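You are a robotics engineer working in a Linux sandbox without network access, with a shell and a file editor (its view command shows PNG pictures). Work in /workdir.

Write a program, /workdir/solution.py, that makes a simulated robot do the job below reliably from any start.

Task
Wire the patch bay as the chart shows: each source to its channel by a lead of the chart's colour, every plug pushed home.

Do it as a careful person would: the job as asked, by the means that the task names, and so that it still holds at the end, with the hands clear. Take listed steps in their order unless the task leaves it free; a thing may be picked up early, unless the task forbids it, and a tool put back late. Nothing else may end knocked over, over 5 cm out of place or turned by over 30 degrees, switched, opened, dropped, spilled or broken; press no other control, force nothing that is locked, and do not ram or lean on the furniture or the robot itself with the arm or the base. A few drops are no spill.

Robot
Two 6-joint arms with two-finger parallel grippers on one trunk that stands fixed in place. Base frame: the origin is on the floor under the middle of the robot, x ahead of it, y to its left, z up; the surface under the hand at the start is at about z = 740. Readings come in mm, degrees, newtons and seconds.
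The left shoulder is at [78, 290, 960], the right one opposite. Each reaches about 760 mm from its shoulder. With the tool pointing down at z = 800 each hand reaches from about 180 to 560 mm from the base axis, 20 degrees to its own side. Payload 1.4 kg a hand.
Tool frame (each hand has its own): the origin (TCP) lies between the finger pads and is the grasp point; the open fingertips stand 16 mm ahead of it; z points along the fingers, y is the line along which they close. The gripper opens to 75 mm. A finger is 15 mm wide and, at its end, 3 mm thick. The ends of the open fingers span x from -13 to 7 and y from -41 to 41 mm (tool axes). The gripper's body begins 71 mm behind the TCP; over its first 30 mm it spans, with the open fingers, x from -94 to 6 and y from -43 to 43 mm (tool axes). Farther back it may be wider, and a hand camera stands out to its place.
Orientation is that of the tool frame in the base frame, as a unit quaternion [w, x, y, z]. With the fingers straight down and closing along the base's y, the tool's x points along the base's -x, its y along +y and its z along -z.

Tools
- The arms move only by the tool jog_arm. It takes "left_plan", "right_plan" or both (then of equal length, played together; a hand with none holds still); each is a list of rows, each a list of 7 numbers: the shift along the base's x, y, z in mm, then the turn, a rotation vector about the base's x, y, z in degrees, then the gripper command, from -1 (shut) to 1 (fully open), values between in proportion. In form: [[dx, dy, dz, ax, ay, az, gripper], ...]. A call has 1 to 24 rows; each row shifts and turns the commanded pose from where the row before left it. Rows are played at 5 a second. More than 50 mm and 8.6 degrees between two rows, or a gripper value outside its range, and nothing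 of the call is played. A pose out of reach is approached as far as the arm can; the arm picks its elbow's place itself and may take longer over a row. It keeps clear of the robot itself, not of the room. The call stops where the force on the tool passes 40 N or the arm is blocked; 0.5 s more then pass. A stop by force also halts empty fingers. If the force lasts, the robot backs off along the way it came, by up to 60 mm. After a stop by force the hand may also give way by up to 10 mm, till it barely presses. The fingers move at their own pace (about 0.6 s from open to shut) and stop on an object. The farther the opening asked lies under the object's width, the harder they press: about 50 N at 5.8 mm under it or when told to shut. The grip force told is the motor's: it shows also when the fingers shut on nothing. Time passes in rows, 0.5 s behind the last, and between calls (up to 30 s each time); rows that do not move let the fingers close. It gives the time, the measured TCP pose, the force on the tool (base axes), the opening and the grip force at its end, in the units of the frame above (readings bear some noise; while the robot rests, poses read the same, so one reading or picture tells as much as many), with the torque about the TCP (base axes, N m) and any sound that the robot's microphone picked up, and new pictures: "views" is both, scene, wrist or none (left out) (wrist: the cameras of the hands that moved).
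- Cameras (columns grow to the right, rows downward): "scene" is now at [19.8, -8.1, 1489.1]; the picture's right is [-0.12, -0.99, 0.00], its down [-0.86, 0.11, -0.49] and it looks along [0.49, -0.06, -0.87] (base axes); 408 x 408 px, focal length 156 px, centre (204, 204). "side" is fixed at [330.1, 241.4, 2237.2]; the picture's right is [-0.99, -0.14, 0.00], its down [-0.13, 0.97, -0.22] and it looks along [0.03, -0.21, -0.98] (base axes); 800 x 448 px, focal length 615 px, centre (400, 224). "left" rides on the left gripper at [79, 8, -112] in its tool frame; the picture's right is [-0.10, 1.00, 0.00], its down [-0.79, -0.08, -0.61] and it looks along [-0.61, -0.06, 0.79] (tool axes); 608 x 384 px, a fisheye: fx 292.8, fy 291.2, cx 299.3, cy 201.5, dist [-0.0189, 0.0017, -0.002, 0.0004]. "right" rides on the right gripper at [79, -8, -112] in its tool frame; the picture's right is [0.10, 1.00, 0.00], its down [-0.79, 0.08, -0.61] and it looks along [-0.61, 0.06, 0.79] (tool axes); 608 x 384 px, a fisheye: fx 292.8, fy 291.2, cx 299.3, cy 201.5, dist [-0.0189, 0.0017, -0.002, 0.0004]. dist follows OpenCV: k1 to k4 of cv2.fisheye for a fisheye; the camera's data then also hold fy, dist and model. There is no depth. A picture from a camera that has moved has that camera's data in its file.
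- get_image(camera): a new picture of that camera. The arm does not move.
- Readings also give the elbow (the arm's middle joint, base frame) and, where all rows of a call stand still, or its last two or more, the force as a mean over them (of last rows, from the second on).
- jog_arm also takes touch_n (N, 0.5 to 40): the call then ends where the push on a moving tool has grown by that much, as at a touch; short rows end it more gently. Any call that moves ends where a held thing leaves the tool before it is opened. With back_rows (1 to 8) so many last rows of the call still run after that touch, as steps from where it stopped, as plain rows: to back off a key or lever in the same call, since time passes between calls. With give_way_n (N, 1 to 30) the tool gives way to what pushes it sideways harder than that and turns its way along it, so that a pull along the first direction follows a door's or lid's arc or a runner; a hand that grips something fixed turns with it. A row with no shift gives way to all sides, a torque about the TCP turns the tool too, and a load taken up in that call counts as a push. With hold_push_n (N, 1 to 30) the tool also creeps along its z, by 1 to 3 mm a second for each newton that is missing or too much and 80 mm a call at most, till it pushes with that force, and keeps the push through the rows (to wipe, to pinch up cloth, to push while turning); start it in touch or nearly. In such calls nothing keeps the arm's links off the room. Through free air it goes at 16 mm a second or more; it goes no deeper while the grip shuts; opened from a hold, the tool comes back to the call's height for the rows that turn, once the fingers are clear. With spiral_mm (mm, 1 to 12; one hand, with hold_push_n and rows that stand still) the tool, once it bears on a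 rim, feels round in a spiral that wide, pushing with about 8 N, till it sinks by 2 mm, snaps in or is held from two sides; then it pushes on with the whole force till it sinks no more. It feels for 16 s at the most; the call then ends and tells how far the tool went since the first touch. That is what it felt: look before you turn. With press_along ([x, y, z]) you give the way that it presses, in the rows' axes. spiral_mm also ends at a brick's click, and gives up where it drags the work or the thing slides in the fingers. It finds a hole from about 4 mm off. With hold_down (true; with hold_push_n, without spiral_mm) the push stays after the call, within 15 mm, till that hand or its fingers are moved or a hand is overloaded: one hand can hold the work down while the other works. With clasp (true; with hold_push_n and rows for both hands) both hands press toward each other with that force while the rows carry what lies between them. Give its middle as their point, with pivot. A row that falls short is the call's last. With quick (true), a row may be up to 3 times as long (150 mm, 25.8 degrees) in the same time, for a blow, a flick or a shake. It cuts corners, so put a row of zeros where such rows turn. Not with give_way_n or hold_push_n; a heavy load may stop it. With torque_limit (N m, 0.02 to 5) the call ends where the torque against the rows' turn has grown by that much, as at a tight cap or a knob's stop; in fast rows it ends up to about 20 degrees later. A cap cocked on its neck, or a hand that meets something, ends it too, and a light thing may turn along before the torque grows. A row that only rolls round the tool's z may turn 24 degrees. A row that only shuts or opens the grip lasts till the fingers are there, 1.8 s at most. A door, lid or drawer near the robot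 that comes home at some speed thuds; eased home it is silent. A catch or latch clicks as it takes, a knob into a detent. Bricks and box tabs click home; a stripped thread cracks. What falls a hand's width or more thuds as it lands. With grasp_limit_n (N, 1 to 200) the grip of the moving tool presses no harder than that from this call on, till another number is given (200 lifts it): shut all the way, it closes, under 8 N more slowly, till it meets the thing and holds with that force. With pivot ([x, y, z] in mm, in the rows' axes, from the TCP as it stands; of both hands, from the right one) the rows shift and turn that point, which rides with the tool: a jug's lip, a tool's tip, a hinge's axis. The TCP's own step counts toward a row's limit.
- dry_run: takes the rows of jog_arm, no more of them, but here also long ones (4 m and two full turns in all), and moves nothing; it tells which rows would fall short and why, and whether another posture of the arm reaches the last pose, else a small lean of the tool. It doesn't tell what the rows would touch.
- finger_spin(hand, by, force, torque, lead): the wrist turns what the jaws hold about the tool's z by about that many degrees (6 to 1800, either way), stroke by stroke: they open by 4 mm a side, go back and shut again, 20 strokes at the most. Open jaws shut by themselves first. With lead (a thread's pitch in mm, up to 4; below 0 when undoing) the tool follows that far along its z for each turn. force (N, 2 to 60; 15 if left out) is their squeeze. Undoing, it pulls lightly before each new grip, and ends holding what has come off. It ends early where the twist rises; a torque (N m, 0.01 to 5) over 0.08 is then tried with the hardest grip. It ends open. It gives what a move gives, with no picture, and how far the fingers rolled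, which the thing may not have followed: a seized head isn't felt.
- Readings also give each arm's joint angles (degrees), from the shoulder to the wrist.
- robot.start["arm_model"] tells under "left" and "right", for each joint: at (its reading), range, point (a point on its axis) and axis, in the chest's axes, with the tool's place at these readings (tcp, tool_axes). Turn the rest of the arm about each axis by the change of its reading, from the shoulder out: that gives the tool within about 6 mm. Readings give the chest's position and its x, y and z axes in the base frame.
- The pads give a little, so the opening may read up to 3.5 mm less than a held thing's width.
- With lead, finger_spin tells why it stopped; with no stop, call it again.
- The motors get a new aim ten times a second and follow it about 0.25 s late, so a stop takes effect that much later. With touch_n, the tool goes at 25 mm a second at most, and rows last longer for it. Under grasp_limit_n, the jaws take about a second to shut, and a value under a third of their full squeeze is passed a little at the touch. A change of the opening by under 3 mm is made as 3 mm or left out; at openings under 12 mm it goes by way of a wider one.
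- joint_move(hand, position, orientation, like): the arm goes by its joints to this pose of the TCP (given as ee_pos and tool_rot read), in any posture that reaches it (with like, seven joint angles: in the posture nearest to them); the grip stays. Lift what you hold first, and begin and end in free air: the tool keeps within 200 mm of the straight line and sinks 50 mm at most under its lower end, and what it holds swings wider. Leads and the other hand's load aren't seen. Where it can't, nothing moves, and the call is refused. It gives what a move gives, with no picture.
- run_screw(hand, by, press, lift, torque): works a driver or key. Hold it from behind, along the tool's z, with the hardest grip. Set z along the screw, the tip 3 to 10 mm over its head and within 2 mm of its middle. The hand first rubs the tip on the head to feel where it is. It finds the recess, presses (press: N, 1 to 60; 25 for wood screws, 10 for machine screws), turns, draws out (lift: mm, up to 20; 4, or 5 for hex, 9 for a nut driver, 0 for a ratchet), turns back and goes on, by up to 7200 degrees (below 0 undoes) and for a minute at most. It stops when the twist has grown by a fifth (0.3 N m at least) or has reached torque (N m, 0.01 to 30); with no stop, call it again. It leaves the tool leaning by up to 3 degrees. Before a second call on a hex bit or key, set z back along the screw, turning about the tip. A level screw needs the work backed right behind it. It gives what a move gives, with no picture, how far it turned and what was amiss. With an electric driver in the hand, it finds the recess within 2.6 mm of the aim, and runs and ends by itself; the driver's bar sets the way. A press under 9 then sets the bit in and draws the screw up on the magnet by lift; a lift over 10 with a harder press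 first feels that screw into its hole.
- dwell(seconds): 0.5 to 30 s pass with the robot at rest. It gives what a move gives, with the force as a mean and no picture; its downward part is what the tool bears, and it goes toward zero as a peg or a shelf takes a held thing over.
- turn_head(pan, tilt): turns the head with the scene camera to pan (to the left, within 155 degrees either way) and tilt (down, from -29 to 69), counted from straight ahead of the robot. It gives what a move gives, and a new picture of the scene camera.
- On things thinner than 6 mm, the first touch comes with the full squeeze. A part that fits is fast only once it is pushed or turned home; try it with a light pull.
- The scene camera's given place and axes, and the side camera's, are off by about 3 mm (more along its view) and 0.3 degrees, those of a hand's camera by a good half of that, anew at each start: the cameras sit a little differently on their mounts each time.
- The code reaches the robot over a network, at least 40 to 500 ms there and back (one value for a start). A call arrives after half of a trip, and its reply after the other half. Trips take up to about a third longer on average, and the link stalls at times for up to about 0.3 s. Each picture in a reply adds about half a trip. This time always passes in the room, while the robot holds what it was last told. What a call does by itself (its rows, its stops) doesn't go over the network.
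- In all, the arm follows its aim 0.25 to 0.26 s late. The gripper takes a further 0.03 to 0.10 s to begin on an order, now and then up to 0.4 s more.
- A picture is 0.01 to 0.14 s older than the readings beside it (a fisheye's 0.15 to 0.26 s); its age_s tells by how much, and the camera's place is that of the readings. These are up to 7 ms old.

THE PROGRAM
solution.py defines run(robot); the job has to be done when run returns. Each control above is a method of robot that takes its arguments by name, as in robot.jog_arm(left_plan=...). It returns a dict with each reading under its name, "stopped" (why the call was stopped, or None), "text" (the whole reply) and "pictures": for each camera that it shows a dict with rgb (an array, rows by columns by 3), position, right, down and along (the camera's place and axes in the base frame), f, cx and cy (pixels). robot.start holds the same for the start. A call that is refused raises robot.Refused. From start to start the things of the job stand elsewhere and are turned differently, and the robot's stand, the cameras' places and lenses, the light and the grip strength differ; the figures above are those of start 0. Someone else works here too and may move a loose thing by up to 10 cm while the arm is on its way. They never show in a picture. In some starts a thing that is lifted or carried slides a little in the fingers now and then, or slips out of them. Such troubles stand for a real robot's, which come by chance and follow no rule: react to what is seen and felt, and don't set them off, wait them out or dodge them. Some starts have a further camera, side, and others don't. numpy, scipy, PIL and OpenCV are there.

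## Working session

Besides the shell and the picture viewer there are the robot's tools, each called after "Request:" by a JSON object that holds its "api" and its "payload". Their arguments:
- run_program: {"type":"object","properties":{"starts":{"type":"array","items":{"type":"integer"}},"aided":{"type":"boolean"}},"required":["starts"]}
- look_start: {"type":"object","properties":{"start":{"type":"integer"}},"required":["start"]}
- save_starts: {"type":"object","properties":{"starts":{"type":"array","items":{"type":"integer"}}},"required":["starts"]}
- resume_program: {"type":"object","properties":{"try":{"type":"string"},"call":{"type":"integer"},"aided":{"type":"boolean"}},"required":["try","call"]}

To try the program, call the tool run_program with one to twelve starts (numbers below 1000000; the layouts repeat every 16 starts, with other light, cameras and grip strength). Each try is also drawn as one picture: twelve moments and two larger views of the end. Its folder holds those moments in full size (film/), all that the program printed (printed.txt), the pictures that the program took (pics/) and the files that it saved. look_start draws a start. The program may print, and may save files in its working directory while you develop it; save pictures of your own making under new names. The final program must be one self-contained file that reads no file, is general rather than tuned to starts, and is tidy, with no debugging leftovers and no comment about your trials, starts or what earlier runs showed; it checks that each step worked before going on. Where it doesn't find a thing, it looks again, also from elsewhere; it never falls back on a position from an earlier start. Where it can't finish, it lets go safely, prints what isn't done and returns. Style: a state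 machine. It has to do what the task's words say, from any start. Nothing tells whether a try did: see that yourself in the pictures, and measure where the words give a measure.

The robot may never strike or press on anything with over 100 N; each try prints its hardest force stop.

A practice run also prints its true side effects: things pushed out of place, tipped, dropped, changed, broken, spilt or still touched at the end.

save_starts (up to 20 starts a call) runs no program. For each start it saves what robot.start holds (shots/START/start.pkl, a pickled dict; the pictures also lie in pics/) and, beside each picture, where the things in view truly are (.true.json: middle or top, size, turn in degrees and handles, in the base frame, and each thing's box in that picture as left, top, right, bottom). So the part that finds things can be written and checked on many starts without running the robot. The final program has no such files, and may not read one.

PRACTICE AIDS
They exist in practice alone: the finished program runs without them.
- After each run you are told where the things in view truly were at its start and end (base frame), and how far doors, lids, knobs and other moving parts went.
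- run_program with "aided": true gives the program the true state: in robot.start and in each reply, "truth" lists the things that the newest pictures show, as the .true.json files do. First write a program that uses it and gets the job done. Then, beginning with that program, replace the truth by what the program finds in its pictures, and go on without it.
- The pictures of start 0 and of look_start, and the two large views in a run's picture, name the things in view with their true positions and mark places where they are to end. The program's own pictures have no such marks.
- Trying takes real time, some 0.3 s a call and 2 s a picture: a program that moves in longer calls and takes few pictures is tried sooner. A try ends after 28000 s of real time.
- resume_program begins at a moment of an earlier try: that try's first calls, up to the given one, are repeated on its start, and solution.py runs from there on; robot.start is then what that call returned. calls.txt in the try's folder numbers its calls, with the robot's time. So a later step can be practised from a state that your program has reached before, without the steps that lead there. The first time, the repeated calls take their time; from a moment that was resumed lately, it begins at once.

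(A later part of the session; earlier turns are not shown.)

View /workdir/work/m.png

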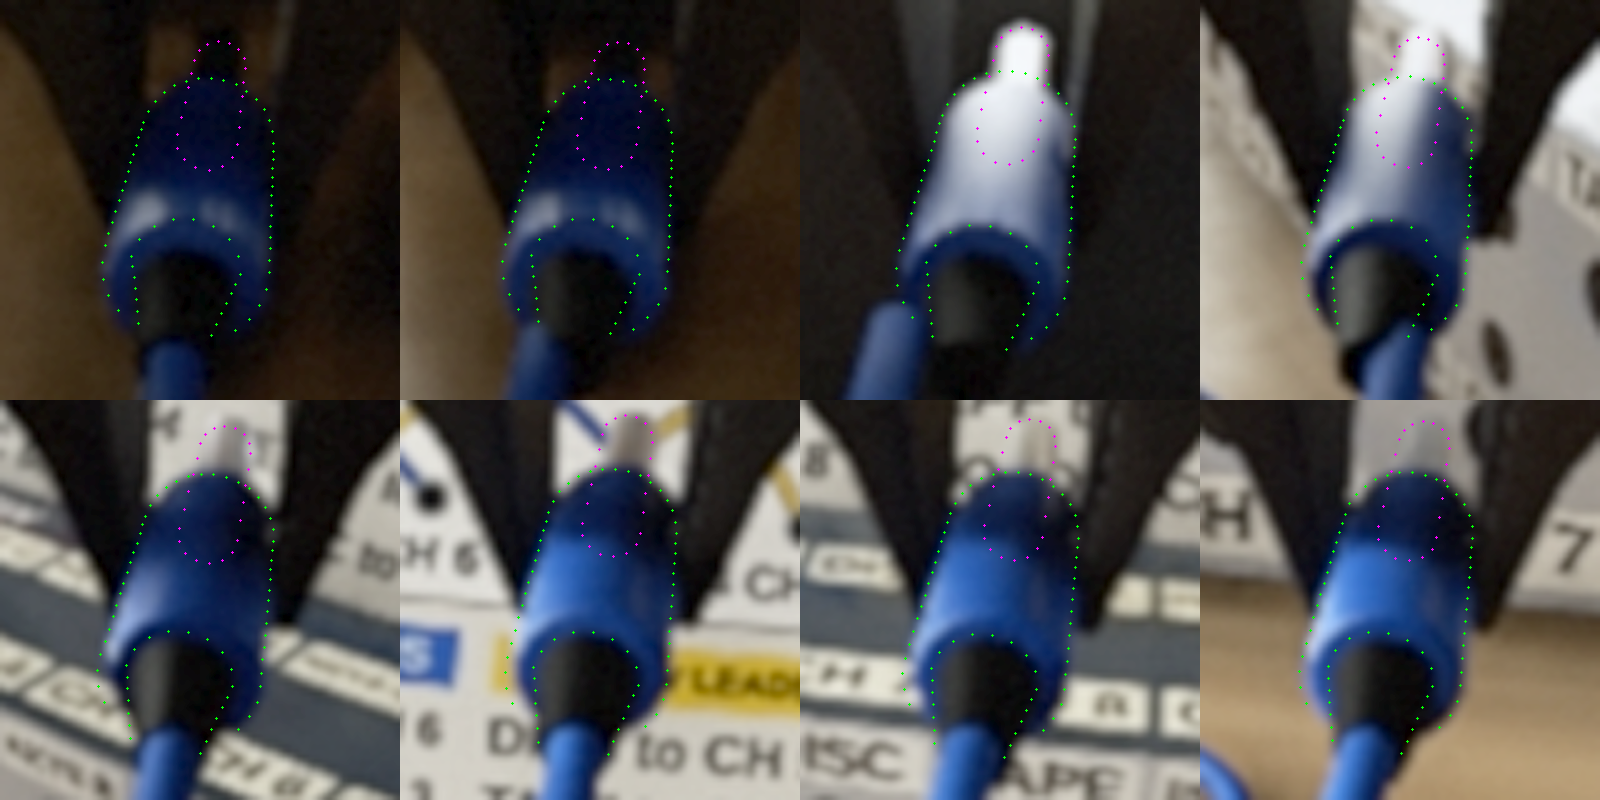

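```bash
cd /workdir; ls -la . work src runs; cat work/explib.py; cat work/kin.py
```

```text
.:
total 40
drwxr-xr-x  8 agent agent 4096 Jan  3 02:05 .
drwxr-xr-x 22 root  root  4096 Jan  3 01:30 ..
drwxr-xr-x  2 agent agent 4096 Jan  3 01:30 pics
drwxr-xr-x  7 agent agent 4096 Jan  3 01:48 runs
drwxr-xr-x 18 agent agent 4096 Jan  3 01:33 shots
-rw-r--r--  1 agent agent 4889 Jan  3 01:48 solution.py
drwxr-xr-x  2 agent agent 4096 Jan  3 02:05 src
drwxr-xr-x  3 agent agent 4096 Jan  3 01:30 start0
drwxr-xr-x  2 agent agent 4096 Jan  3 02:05 work

runs:
total 28
drwxr-xr-x 7 agent agent 4096 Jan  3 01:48 .
drwxr-xr-x 8 agent agent 4096 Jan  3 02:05 ..
drwxr-xr-x 4 agent agent 4096 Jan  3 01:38 002_start0
drwxr-xr-x 4 agent agent 4096 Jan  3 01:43 003_start0
drwxr-xr-x 4 agent agent 4096 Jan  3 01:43 003_start11
drwxr-xr-x 4 agent agent 4096 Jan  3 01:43 003_start6
drwxr-xr-x 4 agent agent 4096 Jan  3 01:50 004_start0

src:
total 24
drwxr-xr-x 2 agent agent 4096 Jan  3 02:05 .
drwxr-xr-x 8 agent agent 4096 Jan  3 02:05 ..
-rw-r--r-- 1 agent agent 5045 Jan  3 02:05 a_base.py
-rw-r--r-- 1 agent agent 6152 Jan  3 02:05 c_plug.py

work:
total 15504
drwxr-xr-x 2 agent agent    4096 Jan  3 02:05 .
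drwxr-xr-x 8 agent agent    4096 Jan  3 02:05 ..
-rw-r--r-- 1 agent agent 1070037 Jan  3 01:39 a.png
-rw-r--r-- 1 agent agent 1420003 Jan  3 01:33 b.png
-rw-r--r-- 1 agent agent 1401250 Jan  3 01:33 c.png
-rw-r--r-- 1 agent agent  144906 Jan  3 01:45 cal0.pkl
-rw-r--r-- 1 agent agent  143378 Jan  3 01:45 cal11.pkl
-rw-r--r-- 1 agent agent  142406 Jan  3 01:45 cal6.pkl
-rw-r--r-- 1 agent agent    1282 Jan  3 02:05 dbg.py
-rw-r--r-- 1 agent agent    1019 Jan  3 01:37 e1.py
-rw-r--r-- 1 agent agent     743 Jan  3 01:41 e2.py
-rw-r--r-- 1 agent agent    1803 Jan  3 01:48 e3.py
-rw-r--r-- 1 agent agent    2273 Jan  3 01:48 explib.py
-rw-r--r-- 1 agent agent    2265 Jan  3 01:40 geo.py
-rw-r--r-- 1 agent agent    1648 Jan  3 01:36 kin.py
-rw-r--r-- 1 agent agent 1305559 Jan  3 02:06 m.png
-rw-r--r-- 1 agent agent     801 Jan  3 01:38 mont.py
-rw-r--r-- 1 agent agent 2435117 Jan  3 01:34 o0.png
-rw-r--r-- 1 agent agent 2811437 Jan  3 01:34 o1.png
-rw-r--r-- 1 agent agent 2501380 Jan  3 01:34 o2.png
-rw-r--r-- 1 agent agent 2406868 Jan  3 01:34 o3.png
-rw-r--r-- 1 agent agent    1285 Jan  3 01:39 t1.py
-rw-r--r-- 1 agent agent    1953 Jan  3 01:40 t2.py
-rw-r--r-- 1 agent agent    2177 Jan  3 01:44 t3.py
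-rw-r--r-- 1 agent agent    2422 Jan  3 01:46 t4.py
-rw-r--r-- 1 agent agent    1207 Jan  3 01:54 t5.py
-rw-r--r-- 1 agent agent    1290 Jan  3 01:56 t6.py
-rw-r--r-- 1 agent agent     669 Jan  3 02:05 t7.py
import numpy as np, cv2, pickle, time
from scipy.spatial.transform import Rotation as Rot
np.set_printoptions(precision=1,suppress=True,linewidth=200)
def rotv(v): return Rot.from_rotvec(v).as_matrix()
def rx(d): return rotv([np.radians(d),0,0])
def ry(d): return rotv([0,np.radians(d),0])
def rz(d): return rotv([0,0,np.radians(d)])
DOWN=np.diag([-1.,1,-1])
def attitude(yaw,tilt,roll=0): return rz(yaw)@rx(roll)@ry(-tilt)@DOWN
def qmat(q): return Rot.from_quat([q[1],q[2],q[3],q[0]]).as_matrix()
def rvec(R): return np.degrees(Rot.from_matrix(R).as_rotvec())
LOG=[]
class Arm:
    def __init__(s,robot,hand):
        s.r=robot; s.h=hand; s.last=robot.start
        s.p=np.array(robot.start[hand+'_ee_pos'],float); s.R=qmat(robot.start[hand+'_tool_rot']); s.g=robot.start[hand+'_grip_width']/37.5-1
        s.g=min(1,s.g)
    def rows(s,rows,tag='',**kw):
        t=time.time()
        o=s.r.jog_arm(**{s.h+'_plan':[[float(x) for x in r] for r in rows]},**kw); s.last=o
        for r in rows: s.p=s.p+np.array(r[:3]); s.R=rotv(np.radians(r[3:6]))@s.R; s.g=r[6]
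        s.note(o,tag,time.time()-t); return o
    def note(s,o,tag,dt=0):
        s.mp=np.array(o[s.h+'_ee_pos']); s.mR=qmat(o[s.h+'_tool_rot'])
        print(len(LOG),s.h,tag,'t',o['t'],'cmd',s.p,'err',s.mp-s.p,rvec(s.mR@s.R.T),'F',o[s.h+'_wrist_force'],'w',o[s.h+'_grip_width'],o[s.h+'_grip_force'],o['stopped'],'%.1fs'%dt)
        LOG.append(dict(o,hand=s.h,tag=tag,cp=s.p.copy(),cR=s.R.copy()))
    def go(s,p=None,R=None,g=None,step=40,ang=7,hold=0,tag='',**kw):
        p=s.p if p is None else np.array(p,float); R=s.R if R is None else R; g=s.g if g is None else g
        d=p-s.p; w=rvec(R@s.R.T); n=max(1,int(np.ceil(max(np.linalg.norm(d)/step,np.linalg.norm(w)/ang))))
        rows=[[*(d/n),*(w/n),g]]*n+[[0]*6+[g]]*hold
        while len(rows)>24:
            s.rows(rows[:20],tag,**{k:v for k,v in kw.items() if k!='views'}); rows=rows[20:]
        return s.rows(rows,tag,**kw)
    def pic(s,tag=''):
        o=s.r.get_image(camera=s.h); LOG.append(dict(o,hand=s.h,tag=tag,cp=s.p.copy(),cR=s.R.copy())); print(len(LOG)-1,'pic',s.h,tag); return o['pictures'][s.h]
def dump(): pickle.dump(LOG,open('log.pkl','wb'))
_F=open('out.txt','w')
def print(*a): _F.write(' '.join(map(str,a))+'\n'); _F.flush()
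import numpy as np
from scipy.spatial.transform import Rotation as Rot
def rotv(v): return Rot.from_rotvec(v).as_matrix()
def rx(d): return rotv([np.radians(d),0,0])
def ry(d): return rotv([0,np.radians(d),0])
def rz(d): return rotv([0,0,np.radians(d)])
DOWN=np.diag([-1.,1,-1])
def attitude(yaw,tilt,roll=0): return rz(yaw)@rx(roll)@ry(-tilt)@DOWN
J=[0,1,3,4,5,6]
class Kin:
    def __init__(s,start,hand):
        m=start['arm_model'][hand]; C=np.array(start['chest axes']).T; c=np.array(start['chest position'])
        s.at=np.array(m['at'])[J]; s.rng=np.array(m['range'])[J]
        s.pt=np.array(m['point'])[J]@C.T+c; s.ax=np.array(m['axis'])[J]@C.T
        s.ax/=np.linalg.norm(s.ax,axis=1)[:,None]
        s.p0=C@np.array(m['tcp'])+c; u,_,v=np.linalg.svd(C@np.array(m['tool_axes']).T); s.R0=u@v
    def fk(s,q,full=False):
        R=np.eye(3); t=np.zeros(3); P=[];A=[]
        for i in range(6):
            p=R@s.pt[i]+t; a=R@s.ax[i]; P.append(p);A.append(a)
            Q=rotv(a*np.radians(q[i]-s.at[i])); R=Q@R; t=Q@(t-p)+p
        p=R@s.p0+t
        if full: return p,R@s.R0,np.array(P),np.array(A)
        return p,R@s.R0
    def ik(s,p,R,q=None):
        q=s.at.copy() if q is None else np.array(q,float)
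        for it in range(60):
            pp,RR,P,A=s.fk(q,True)
            e=np.r_[p-pp,200*Rot.from_matrix(R@RR.T).as_rotvec()]
            if np.linalg.norm(e)<0.1: break
            Jm=np.vstack([np.cross(A,pp-P).T,200*A.T])
            dq=np.degrees(np.linalg.solve(Jm.T@Jm+25*np.eye(6),Jm.T@e))
            dq*=min(1,20/np.abs(dq).max())
            q=np.clip(q+dq,s.rng[:,0],s.rng[:,1])
        return q,np.linalg.norm(e)
```

```bash
cd /workdir; cat src/a_base.py src/c_plug.py; cat work/geo.py; cat work/dbg.py work/mont.py
```

```text
import itertools

import cv2
import numpy as np
from scipy.optimize import nnls
from scipy.spatial.transform import Rotation

# ---------------------------------------------------------------------------
# Sizes of the things, in mm
# ---------------------------------------------------------------------------

TABLE_Z = 740.0
COLUMNS = 9
JACK_PITCH = 44.0
JACK_RING_RADIUS = 8.0
ROW_HEIGHTS = (66.0, 30.0)          # sources above, channels below
BAY_SIZE = (110.0, 428.0, 95.0)
# Bay frame: origin at the foot of the front's middle, x into the bay, z up.
JACKS = np.array([[0.0, (COLUMNS // 2 - column) * JACK_PITCH, height]
                  for height in ROW_HEIGHTS for column in range(COLUMNS)])

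PLUG_RADIUS = 7.0
PLUG_HALF = 17.0                    # half the length of the coloured body
PIN_LENGTH = 30.0
BOOT_LENGTH = 12.0
BOOT_RADII = (4.6, 2.8)
COLOURS = ("red", "blue", "yellow")

UP = np.array([0.0, 0.0, 1.0])


# ---------------------------------------------------------------------------
# Geometry
# ---------------------------------------------------------------------------

def unit(v):
    v = np.asarray(v, float)
    return v / np.maximum(np.linalg.norm(v, axis=-1, keepdims=True), 1e-9)


def turn(vector):
    """Rotation matrix of a rotation vector in degrees."""
    return cv2.Rodrigues(np.radians(np.asarray(vector, float)))[0]


def turn_vector(matrix):
    return np.degrees(Rotation.from_matrix(matrix).as_rotvec())


def heading(yaw):
    return np.array([np.cos(np.radians(yaw)), np.sin(np.radians(yaw)), 0.0])


def yaw_of(v):
    return float(np.degrees(np.arctan2(v[1], v[0])))


def wrap(angle):
    return (angle + 180.0) % 360.0 - 180.0


def attitude(yaw, tilt, roll=0.0):
    """Tool axes: fingers down, swung forward by tilt, leant right by roll, turned by yaw."""
    return turn([0, 0, yaw]) @ turn([roll, 0, 0]) @ turn([0, -tilt, 0]) @ np.diag([-1.0, 1.0, -1.0])


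def sample(image, uv):
    """Bilinear samples of an image at any array of pixel positions."""
    flat = np.nan_to_num(uv.reshape(-1, 2), nan=-9.0).astype(np.float32)
    count = len(flat)
    flat = np.pad(flat, ((0, -count % 512), (0, 0))).reshape(-1, 512, 2)
    out = cv2.remap(image, flat, None, cv2.INTER_LINEAR, borderMode=cv2.BORDER_REPLICATE)
    return out.reshape((-1,) + image.shape[2:])[:count].reshape(uv.shape[:-1] + image.shape[2:])


class View:
    """A hand camera's picture and the camera's pose (axes: right, down, along as columns)."""

    def __init__(self, picture):
        self.rgb = np.asarray(picture["rgb"])
        self.focal = np.array([picture["f"], picture.get("fy", picture["f"])], float)
        self.centre = np.array([picture["cx"], picture["cy"]], float)
        self.dist = np.array(picture["dist"], float)
        self.origin = np.array(picture["position"], float)
        u, _, v = np.linalg.svd(np.array([picture[k] for k in ("right", "down", "along")], float).T)
        self.axes = u @ v
        self.layers = {}

    def placed(self, origin, axes):
        """The same picture with another camera pose."""
        other = object.__new__(View)
        other.__dict__.update(self.__dict__, origin=origin, axes=axes)
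        return other

    def _stretch(self, theta):
        t, k = theta * theta, self.dist
        return 1 + t * (k[0] + t * (k[1] + t * (k[2] + t * k[3])))

    def project(self, points):
        local = (np.asarray(points, float) - self.origin) @ self.axes
        radius = np.maximum(np.hypot(local[..., 0], local[..., 1]), 1e-9)
        theta = np.minimum(np.arctan2(radius, local[..., 2]), 1.7)
        return self.centre + self.focal * local[..., :2] * (theta * self._stretch(theta) / radius)[..., None]

    def rays(self, uv):
        xy = (np.asarray(uv, float) - self.centre) / self.focal
        bent = np.maximum(np.linalg.norm(xy, axis=-1), 1e-9)
        theta = bent
        for _ in range(5):
            theta = bent / self._stretch(theta)
        local = np.concatenate([xy * (np.sin(theta) / bent)[..., None], np.cos(theta)[..., None]], -1)
        return local @ self.axes.T

    def shows(self, uv, margin=3):
        """Which pixel positions lie in the picture and inside the lens's circle."""
        height, width = self.rgb.shape[:2]
        return ((uv[..., 0] > margin) & (uv[..., 0] < width - 1 - margin)
                & (uv[..., 1] > margin) & (uv[..., 1] < height - 1 - margin)
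                & (np.linalg.norm((uv - self.centre) / self.focal, axis=-1) < 1.02))

    def layer(self, name):
        """Brightness, or how strongly each pixel has one of the leads' colours."""
        if name not in self.layers:
            smooth = cv2.GaussianBlur(self.rgb.astype(np.float32), (0, 0), 0.6)
            r, g, b = cv2.split(smooth)
            self.layers.update(
                grey=(r + g + b) / 3,
                red=(r - np.maximum(g, b)) / (r + g + 24),
                blue=(b - r) / (b + r + 24),
                yellow=(g - b) / (g + b + 24) - 1.5 * np.maximum((r - g) / (r + g + 24) - 0.2, 0))
        return self.layers[name]


# ---------------------------------------------------------------------------
# Plugs: outline fit
# ---------------------------------------------------------------------------

def outline(eye, centre, axis, ends, radii, count):
    """Closed outline, as seen from eye, of cones given by arrays of centres and axes.

    Gives the points and, for each, how far round it lies from the side facing the eye.
    """
    offset = eye - centre
    level = np.sum(offset * axis, -1, keepdims=True)
    across = offset - level * axis
    distance = np.maximum(np.linalg.norm(across, axis=-1, keepdims=True), radii[0] + 0.5)
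    near = unit(across)
    side = np.cross(axis, near)
    limb = np.arccos(np.mean(radii) / distance)
    arc = np.linspace(1, -1, count + 2)[1:-1]
    run = np.linspace(0, 1, count)
    rear = np.where(level < ends[0], np.pi - arc * (np.pi - limb), arc * limb)
    front = np.where(level > ends[1], np.pi + arc * (np.pi - limb), -arc * limb)
    angle = np.concatenate([rear, -limb + 0 * run, front, limb + 0 * run], -1)
    share = np.concatenate([0 * run, run, 0 * run + 1, run[::-1]])
    station = ends[0] + share * (ends[1] - ends[0])
    radius = radii[0] + share * (radii[1] - radii[0])
    spokes = np.cos(angle)[..., None] * near[..., None, :] + np.sin(angle)[..., None] * side[..., None, :]
    return centre[..., None, :] + station[:, None] * axis[..., None, :] + radius[:, None] * spokes, angle


def outward(uv):
    """Outward normals of closed pixel outlines."""
    tangent = np.roll(uv, -1, -2) - np.roll(uv, 1, -2)
    normal = unit(np.stack([tangent[..., 1], -tangent[..., 0]], -1))
    sense = np.sum(normal * (uv - uv.mean(-2, keepdims=True)), (-1, -2), keepdims=True)
    return normal * np.sign(sense)


def plug_edges(view, centre, axis, count):
    """Pixels, normals and weights of the outlines of a plug's body and of its black boot."""
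    body, angle = outline(view.origin, centre, axis, (-PLUG_HALF, PLUG_HALF), (PLUG_RADIUS,) * 2, count)
    boot, _ = outline(view.origin, centre, axis, (-PLUG_HALF - BOOT_LENGTH, -PLUG_HALF),
                      BOOT_RADII[::-1], count // 2)
    body, boot = view.project(body), view.project(boot)
    behind = np.sum((view.origin - centre) * axis, -1, keepdims=True) < 0
    body_weight = 1.0 * (np.cos(angle) > -0.7)
    boot_weight = behind * np.repeat([0.0, 0.7, 1.0, 0.7], count // 2)
    return (np.concatenate([body, boot], -2), np.concatenate([outward(body), outward(boot)], -2),
            np.concatenate([body_weight, boot_weight], -1))


def edge_strength(view, colour, uv, normal, count, reach):
    """How well the picture steps at these outline pixels from plug to surroundings."""
    inner, outer = uv - reach * normal, uv + reach * normal
    tint = sample(view.layer(colour), inner) - sample(view.layer(colour), outer)
    if "root" not in view.layers:
        view.layers["root"] = np.sqrt(cv2.GaussianBlur(view.rgb.astype(np.float32), (0, 0), 0.6) + 4)
    step = (sample(view.layers["root"], outer) - sample(view.layers["root"], inner)) / 8
    body = np.linalg.norm(step, axis=-1) * np.clip(0.25 + 5 * tint, 0, 1)
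    boot = np.maximum(step.sum(-1), 0) / np.sqrt(3)
    return np.where(np.arange(uv.shape[-2]) < 4 * count, body, boot)


class Plug:
    """A plug's body centre and the direction of its pin."""

    def __init__(self, colour, centre, axis, quality=0.0):
        self.colour, self.centre, self.axis, self.quality = colour, np.array(centre, float), unit(axis), quality

    @property
    def tip(self):
        return self.centre + (PLUG_HALF + PIN_LENGTH) * self.axis

    @property
    def yaw(self):
        return yaw_of(self.axis)

    def moved(self, rotation, shift):
        return Plug(self.colour, rotation @ self.centre + shift, rotation @ self.axis, self.quality)


def fit_plug(view, guess, across, spread, search=None):
    """Fit a plug's outline to the picture.

    The five unknowns are shifts along the axis, along `across` and square to both (mm), and
    swings of the axis toward those two (degrees). `spread` is how far each may plausibly be
    from the guess; `search` gives, for each, the values to try first.
    """
    colour = guess.colour
    side = unit(across - np.dot(across, guess.axis) * guess.axis)
    frame = np.array([guess.axis, side, np.cross(guess.axis, side)])
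    spread = np.array(spread, float)

    def pose(x):
        return guess.centre + x[..., :3] @ frame, unit(guess.axis + np.radians(x[..., 3:]) @ frame[1:])

    def refine(x):
        count, quality = 14, 0.0
        for reach in (3.0, 2.0, 1.5, 1.5, 1.25):
            uv, normal, weight = plug_edges(view, *pose(x + np.vstack([np.zeros(5), 0.1 * np.eye(5)])), count)
            slope = (np.sum((uv[1:] - uv[0]) * normal[0], -1) / 0.1).T
            offsets = np.arange(-reach, reach + 0.01, 0.25)
            strength = edge_strength(view, colour, uv[0] + offsets[:, None, None] * normal[0], normal[0], count, 1.0)
            peak = strength.max(0)
            crest = np.maximum(strength - 0.75 * peak, 0) + 1e-9
            error = offsets @ crest / crest.sum(0)
            usable = weight[0] * view.shows(uv[0])
            trust = usable * np.minimum(peak / 0.2, 1) / (1 + (error / (0.5 * reach)) ** 2) / 0.5 ** 2
            hessian = slope.T @ (slope * trust[:, None]) + np.diag(spread ** -2)
            x = x + np.linalg.solve(hessian, slope.T @ (trust * error) - x / spread ** 2)
            quality = np.sum(usable * np.minimum(peak / 0.15, 1) * np.exp(-error ** 2)) / weight[0].sum()
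        return quality - 0.005 * np.sum((x / spread) ** 2), quality, x

    starts = np.zeros((1, 5))
    if search is not None:
        trials = np.array(list(itertools.product(*search)), float)
        uv, normal, weight = plug_edges(view, *pose(trials), 6)
        strength = np.sqrt(edge_strength(view, colour, uv, normal, 6, 2.0))
        score = np.sum(weight * strength, -1) / weight.sum(-1) - 0.003 * np.sum((trials / spread) ** 2, -1)
        starts = trials[np.argsort(-score)[:3]]
    _, quality, best = max(map(refine, starts), key=lambda result: result[0])
    return Plug(colour, *pose(best), quality)
import numpy as np, cv2, pickle, json
def project(p, X):
    X=np.asarray(X,float); d=X-np.asarray(p['position'])
    x=d@np.asarray(p['right']); y=d@np.asarray(p['down']); z=d@np.asarray(p['along'])
    if p.get('model')=='fisheye':
        r=np.hypot(x,y); th=np.arctan2(r,z); k=p['dist']; t2=th*th
        td=th*(1+t2*(k[0]+t2*(k[1]+t2*(k[2]+t2*k[3])))); s=td/np.maximum(r,1e-9)
        return np.stack([p['cx']+p['f']*x*s,p['cy']+p['fy']*y*s],-1)
    z=np.where(z>1,z,np.nan)
    return np.stack([p['cx']+p['f']*x/z,p['cy']+p.get('fy',p['f'])*y/z],-1)
def ortho(p,z,x0,x1,y0,y1,res=1.0):
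    xs=np.arange(x1,x0,-res); ys=np.arange(y1,y0,-res)
    X,Y=np.meshgrid(xs,ys,indexing='ij')
    uv=np.nan_to_num(project(p,np.stack([X,Y,np.full_like(X,z)],-1)),nan=-1).astype(np.float32)
    return cv2.remap(p['rgb'],uv[...,0],uv[...,1],cv2.INTER_CUBIC)
def load(s): return pickle.load(open(f'/workdir/shots/{s}/start.pkl','rb'))
def save(n,rgb): cv2.imwrite(n,rgb[...,::-1])
def rays(p,uv):
    uv=np.asarray(uv,float); x=(uv[...,0]-p['cx'])/p['f']; y=(uv[...,1]-p['cy'])/p.get('fy',p['f'])
    if p.get('model')=='fisheye':
        td=np.hypot(x,y); th=td.copy(); k=p['dist']
        for _ in range(6):
            t2=th*th; th=td/(1+t2*(k[0]+t2*(k[1]+t2*(k[2]+t2*k[3]))))
        s=np.sin(th)/np.maximum(td,1e-9); d=np.stack([x*s,y*s,np.cos(th)],-1)
    else:
        d=np.stack([x,y,np.ones_like(x)],-1); d/=np.linalg.norm(d,axis=-1,keepdims=True)
    return d@np.array([p['right'],p['down'],p['along']])
def blobs(rgb):
    g=rgb.astype(np.float32).mean(2); out=[]
    bg=cv2.morphologyEx(g,cv2.MORPH_CLOSE,cv2.getStructuringElement(cv2.MORPH_ELLIPSE,(27,27)))
    r=g/np.maximum(bg,1)
    n,lab,st,cen=cv2.connectedComponentsWithStats((r<0.6).astype(np.uint8))
    for i in range(1,n):
        x,y,w,h,a=st[i]
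        if a<12 or a>700 or max(w,h)>2.5*min(w,h): continue
        m=(lab[y:y+h,x:x+w]==i).astype(np.uint8)
        c,_=cv2.findContours(m,cv2.RETR_EXTERNAL,cv2.CHAIN_APPROX_NONE); m=cv2.drawContours(m,c,-1,1,-1)
        M=cv2.moments(m,True); A=M['m00']; det=(M['mu20']*M['mu02']-M['mu11']**2)/A**2
        if det<=0 or A/(4*np.pi*np.sqrt(det))<0.93: continue
        out.append((x+M['m10']/A,y+M['m01']/A,np.sqrt(A/np.pi)))
    return np.array(out)
import sys,pickle,glob,time
src=''.join(open(f).read() for f in sorted(glob.glob('/workdir/src/[a-y]_*.py')))
exec(compile(src,'sol','exec'))
np.set_printoptions(precision=2,suppress=True,linewidth=200)
def qmat(q): return Rotation.from_quat([q[1],q[2],q[3],q[0]]).as_matrix()
def draw(view,plug,size=50,k=5,label=None):
    uv,n,w=plug_edges(view,plug.centre,plug.axis,14); c=np.round(view.project(plug.centre)).astype(int)
    big=cv2.copyMakeBorder(view.rgb,200,200,200,200,0); c=np.clip(c,-100,[700,480])
    im=cv2.resize(big[200+c[1]-size:200+c[1]+size,200+c[0]-size:200+c[0]+size],None,fx=k,fy=k,interpolation=cv2.INTER_CUBIC)
    im=(255*(im/255.)**0.7).astype(np.uint8)
    pin,_=outline(view.origin,plug.centre,plug.axis,(17,47),(3.2,3.2),6)
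    for p,ww in list(zip(uv,w))+[(p,-1) for p in view.project(pin)]:
        if ww: cv2.circle(im,tuple(np.round((p-c+size+0.5)*k-0.5).astype(int).tolist()),1,(0,255,0) if ww>0 else (255,0,255),-1)
    im=im[::-1,::-1].copy()
    if label: cv2.putText(im,label,(3,14),0,0.5,(0,255,255),1)
    return im
def sheet(ims,cols,name='/workdir/work/m.png'):
    ims=list(ims)
    while len(ims)%cols: ims.append(np.zeros_like(ims[0]))
    cv2.imwrite(name,np.vstack([np.hstack(ims[i:i+cols]) for i in range(0,len(ims),cols)])[...,::-1])
import sys,cv2,numpy as np
def mont(files,cols,scale,out,rot=True):
    ims=[]
    for f in files:
        im=cv2.imread(f)
        if rot and ('left' in f.split('/')[-1] or 'right' in f.split('/')[-1]): im=cv2.rotate(im,cv2.ROTATE_180)
        im=cv2.resize(im,None,fx=scale,fy=scale,interpolation=cv2.INTER_CUBIC)
        cv2.putText(im,f.split('/')[-1][:-4],(5,20),0,0.6,(0,255,255),2); ims.append(im)
    h=max(i.shape[0] for i in ims); w=max(i.shape[1] for i in ims)
    ims=[cv2.copyMakeBorder(i,0,h-i.shape[0],0,w-i.shape[1],0) for i in ims]
    while len(ims)%cols: ims.append(np.zeros_like(ims[0]))
    cv2.imwrite(out,np.vstack([np.hstack(ims[i:i+cols]) for i in range(0,len(ims),cols)]))
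if __name__=='__main__': mont(sys.argv[3:],int(sys.argv[1]),float(sys.argv[2]),'/workdir/work/m.png')
```

```bash
cd /workdir; cat work/t3.py work/t4.py work/t7.py; ls work; cat work/e3.py 2>/dev/null
```

```text
import sys; sys.path.insert(0,'work')
from geo import *; from explib import *
from scipy.optimize import least_squares
G=np.array([[0,(4-i)*44,z] for z in (66,30) for i in range(9)],float)
def fit(p,B,R,t):
    for gate in (10,6,3,2):
        uv=project(p,G@R.T+t); d=np.linalg.norm(uv[:,None]-B[None,:,:2],axis=2); ok=d.min(1)<gate
        if ok.sum()<6: return None
        m=B[d.argmin(1)[ok],:2]
        f=lambda v:np.r_[(project(p,G[ok]@(rotv(v[3:]/200)@R).T+t+v[:3])-m).ravel(),v[3:]*0.003]
        s=least_squares(f,np.zeros(6),loss='soft_l1',f_scale=0.5); R=rotv(s.x[3:]/200)@R; t=t+s.x[:3]
    return ok.sum(),np.sqrt(np.mean(s.fun[:-3]**2)),R,t,np.where(ok)[0],m
def find(p):
    B=blobs(p['rgb']); D=rays(p,B[:,:2]); c=np.array(p['position']); H=[]
    for i in range(len(B)):
        for j in range(len(B)):
            if i==j or D[i,0]<0.2: continue
            a=D[i]/np.hypot(*D[i,:2]); b=D[j]/np.hypot(*D[j,:2])
            if a[2]-b[2]<0.03: continue
            r=36/(a[2]-b[2]); A=c+r*a; Bp=c+r*b
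            if np.linalg.norm((A-Bp)[:2])>8 or not 730<Bp[2]<810: continue
            for yaw in range(-12,13,4):
              for roll in (-4,-2,0,2,4):
                R=rz(yaw)@rx(roll)
                for k in range(9):
                    t=(A+Bp)/2-R@[0,(4-k)*44,48]; uv=project(p,G@R.T+t)
                    H.append((np.exp(-np.linalg.norm(uv[:,None]-B[None,:,:2],axis=2).min(1)**2/32).sum(),R,t))
    H.sort(key=lambda h:-h[0]); F=[fit(p,B,h[1],h[2]) for h in H[:8]]; F=[f for f in F if f]
    return max(F,key=lambda f:f[0]-f[1]) if F else None
if __name__=='__main__':
  for s in (0,6,11):
    L=pickle.load(open(f'runs/003_start{s}/log.pkl','rb')); out=[]
    for i,o in enumerate(L):
        if 'right' not in o['pictures']: continue
        f=find(o['pictures']['right'])
        if f is None: print(i,None); continue
        if s==0 or i>21: print(i,f[0],'%.2f'%f[1],f[3],rvec(f[2]),'cmd',o['cp'],'read',np.array(o['right_ee_pos']),o['right_joint angles'] if i<22 else '')
        p=dict(o['pictures']['right']); p.pop('rgb'); out.append((i,p,f,{k:v for k,v in o.items() if k!='pictures'}))
    pickle.dump(out,open(f'work/cal{s}.pkl','wb'))
import sys; sys.path.insert(0,'work')
from geo import *; from explib import *; from kin import Kin,J
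from scipy.optimize import least_squares
np.set_printoptions(precision=2,suppress=True,linewidth=200)
for s in (0,6,11):
    C=pickle.load(open(f'work/cal{s}.pkl','rb')); K=Kin(load(s),'right'); D=[]
    med=np.median([c[2][3][1] for c in C]); prev=K.at
    for i,p,f,o in C:
        q=np.array(o['right_joint angles'])[J]; T=np.array(o['right_ee_pos']); R=qmat(o['right_tool_rot'])
        qc,_=K.ik(o['cp'],o['cR'],q); lag=qc-q; dq=q-prev; prev=q
        if f[1]>0.2 or f[0]<9: continue
        t=f[3]+f[2]@[0,44*np.round((med-4-f[3][1])/44),0]
        pp,RR,P,A=K.fk(q,True)
        com=T+R@[-40,0,-110]
        tau=np.zeros(6)
        for j in range(6):
            for m,x,frm in ((1.0,com,5),(0.5,P[4],3),(1.0,(P[2]+P[3])/2,2),(1.3,(P[1]+P[2])/2,1)):
                if j<=frm: tau[j]+=A[j]@np.cross((x-P[j])/1000,[0,0,-9.81*m])
        D.append(dict(i=i,q=q,T=T,R=R,P=P,A=A,t=t,Rb=f[2],tau=tau,lag=lag,dq=dq,c=np.array(p['position']),fk=pp-T))
    def res(v,use):
        r=[]
        for d in D:
            e=v[3:9]*use[0]+v[9:15]*d['tau']*use[1]+v[15:21]*np.tanh(d['lag']/0.3)*use[2]+v[27:33]*np.tanh(d['tau']/0.2)*use[4]+use[5]*v[33:39]*np.radians(d['q']-K.at)
            R=np.eye(3); t=np.zeros(3)
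            for j in range(6):
                Q=rotv(d['A'][j]*np.radians(e[j])); t=R@(d['P'][j]-Q@d['P'][j])+t; R=R@Q
            Q=rotv(d['R']@np.radians(v[24:27])*use[3]); tt=Q@(d['t']-d['c'])+d['c']+d['R']@v[21:24]*use[3]
            B=R@tt+t; Rb=R@Q@d['Rb']
            w=1 if d['i']>21 else 0.4
            r.append(w*np.r_[B-[v[0],v[1],740],rvec(Rb@rz(-v[2]))*[4,2,4]])
        return np.r_[np.concatenate(r),v[3:9]/2,v[9:15]/.5,v[15:21]/1,v[21:24]/2,v[24:27]/.3,v[27:33]/1,v[33:39]/1]
    print('start',s,len(D),'fk err',np.std([d['fk'] for d in D],0))
    for use in ([1,0,0,0,0,0],[1,1,0,1,0,0],[1,0,1,1,0,0],[1,1,1,1,0,0],[1,1,1,1,1,0],[1,1,1,1,1,1]):
        v=np.zeros(39); v[:2]=D[0]['t'][:2]
        o=least_squares(res,v,args=(use,)); r=o.fun[:6*len(D)].reshape(-1,6)[[d['i']>21 for d in D]]
        print(use,'rms',np.sqrt((r**2).mean(0))/[1,1,1,4,2,4])
        if sum(use)>=4: print('   bay',o.x[:3],'off',o.x[3:9],'flex',o.x[9:15],'lash',o.x[15:21],'cam',o.x[21:27],'gl',o.x[27:33],'gain',o.x[33:39])
print(np.array([d['tau'] for d in D[-8:]])); print(np.array([d['lag'] for d in D[-8:]]))
exec(open('/workdir/work/dbg.py').read())
L=pickle.load(open('runs/004_start0/log.pkl','rb')); ims=[]
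for i,o in enumerate(L):
    if i<8 or 'right' not in o['pictures']: continue
    v=View(o['pictures']['right']); T=np.array(o['right_ee_pos']); R=qmat(o['right_tool_rot'])
    v=v.placed(R.T@(v.origin-T),R.T@v.axes); A=attitude(0,35)
    g=Plug('blue',A.T@[5,0,-10],A.T@[1,0,0]); t=time.time()
    p=fit_plug(v,g,np.array([0,1.,0]),(8,2,3,1,5),(np.arange(-12,13,3),(-2,0,2),np.arange(-6,7,1.5),(0,),np.arange(-10,11,5)))
    print(i,A@p.centre,np.degrees(A@p.axis)[1:],'tip',A@p.tip,'%.2f'%p.quality,'%.2fs'%(time.time()-t)); ims.append(draw(v,p,40,5))
sheet(ims,4)
a.png
b.png
c.png
cal0.pkl
cal11.pkl
cal6.pkl
dbg.py
e1.py
e2.py
e3.py
explib.py
geo.py
kin.py
m.png
mont.py
o0.png
o1.png
o2.png
o3.png
t1.py
t2.py
t3.py
t4.py
t5.py
t6.py
t7.py
def bluefind(p,near,z=747):
    x0,y0=near[0]+60,near[1]+60
    im=ortho(p,z,x0-120,x0,y0-120,y0,0.5).astype(float)
    m=((im[...,2]>1.3*im[...,0]+10)&(im[...,2]>im[...,1])).astype(np.uint8)
    m=cv2.morphologyEx(m,cv2.MORPH_OPEN,cv2.getStructuringElement(cv2.MORPH_ELLIPSE,(19,19)))
    n,lab,st,cen=cv2.connectedComponentsWithStats(m)
    c=[np.array([x0-cen[i][1]/2,y0-cen[i][0]/2]) for i in range(1,n) if st[i][4]>800]
    print('blobs',c)
    return min(c,key=lambda a:np.linalg.norm(a-near[:2]))
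def run(robot):
    L=Arm(robot,'left'); R=Arm(robot,'right')
    L.go([330,150,900],attitude(-80,30),g=-1,hold=2)
    R.go([500,-330,900],attitude(85,0),hold=2,views='wrist')
    o=R.go([522,-375,800],attitude(90,15),g=0.4,hold=2,views='wrist')
    c=bluefind(o['pictures']['right'],np.array([522,-370]))
    o=R.go([c[0],c[1]-5,800],attitude(90,35),g=0.0,hold=2,views='wrist')
    o=R.go([c[0],c[1]-5,780],attitude(90,35),g=0.0,hold=2,views='wrist')
    c2=bluefind(o['pictures']['right'],c,753)
    e=R.mp-R.p
    R.go([c2[0]-e[0],c[1]-8,778],hold=1,views='wrist')
    o=R.go(R.p+[0,0,-35],step=3,touch_n=5,views='wrist',tag='touch'); print(o['text'])
    R.go(hold=2,tag='still')
    R.go(g=-1,hold=3,views='wrist',tag='grip')
    R.go(R.p+[0,0,30],hold=1,views='wrist')
    R.go(R.p+[0,0,80],hold=1,views='both'); 
    R.go([400,-300,900],attitude(60,35),hold=1,views='both'); L.pic(); robot.get_image(camera='side')
    R.go([350,-200,1000],attitude(30,35),hold=4,views='wrist'); L.pic()
    R.go([350,-200,1100],attitude(0,35),hold=4,views='wrist'); L.pic()
    robot.dwell(seconds=2); L.pic()
    R.go([350,-200,950],attitude(0,35),step=20,hold=2,views='wrist'); L.pic()
    R.go([390,-150,800],attitude(0,35),step=20,hold=2,views='both'); L.pic(); robot.get_image(camera='side')
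    dump()
```

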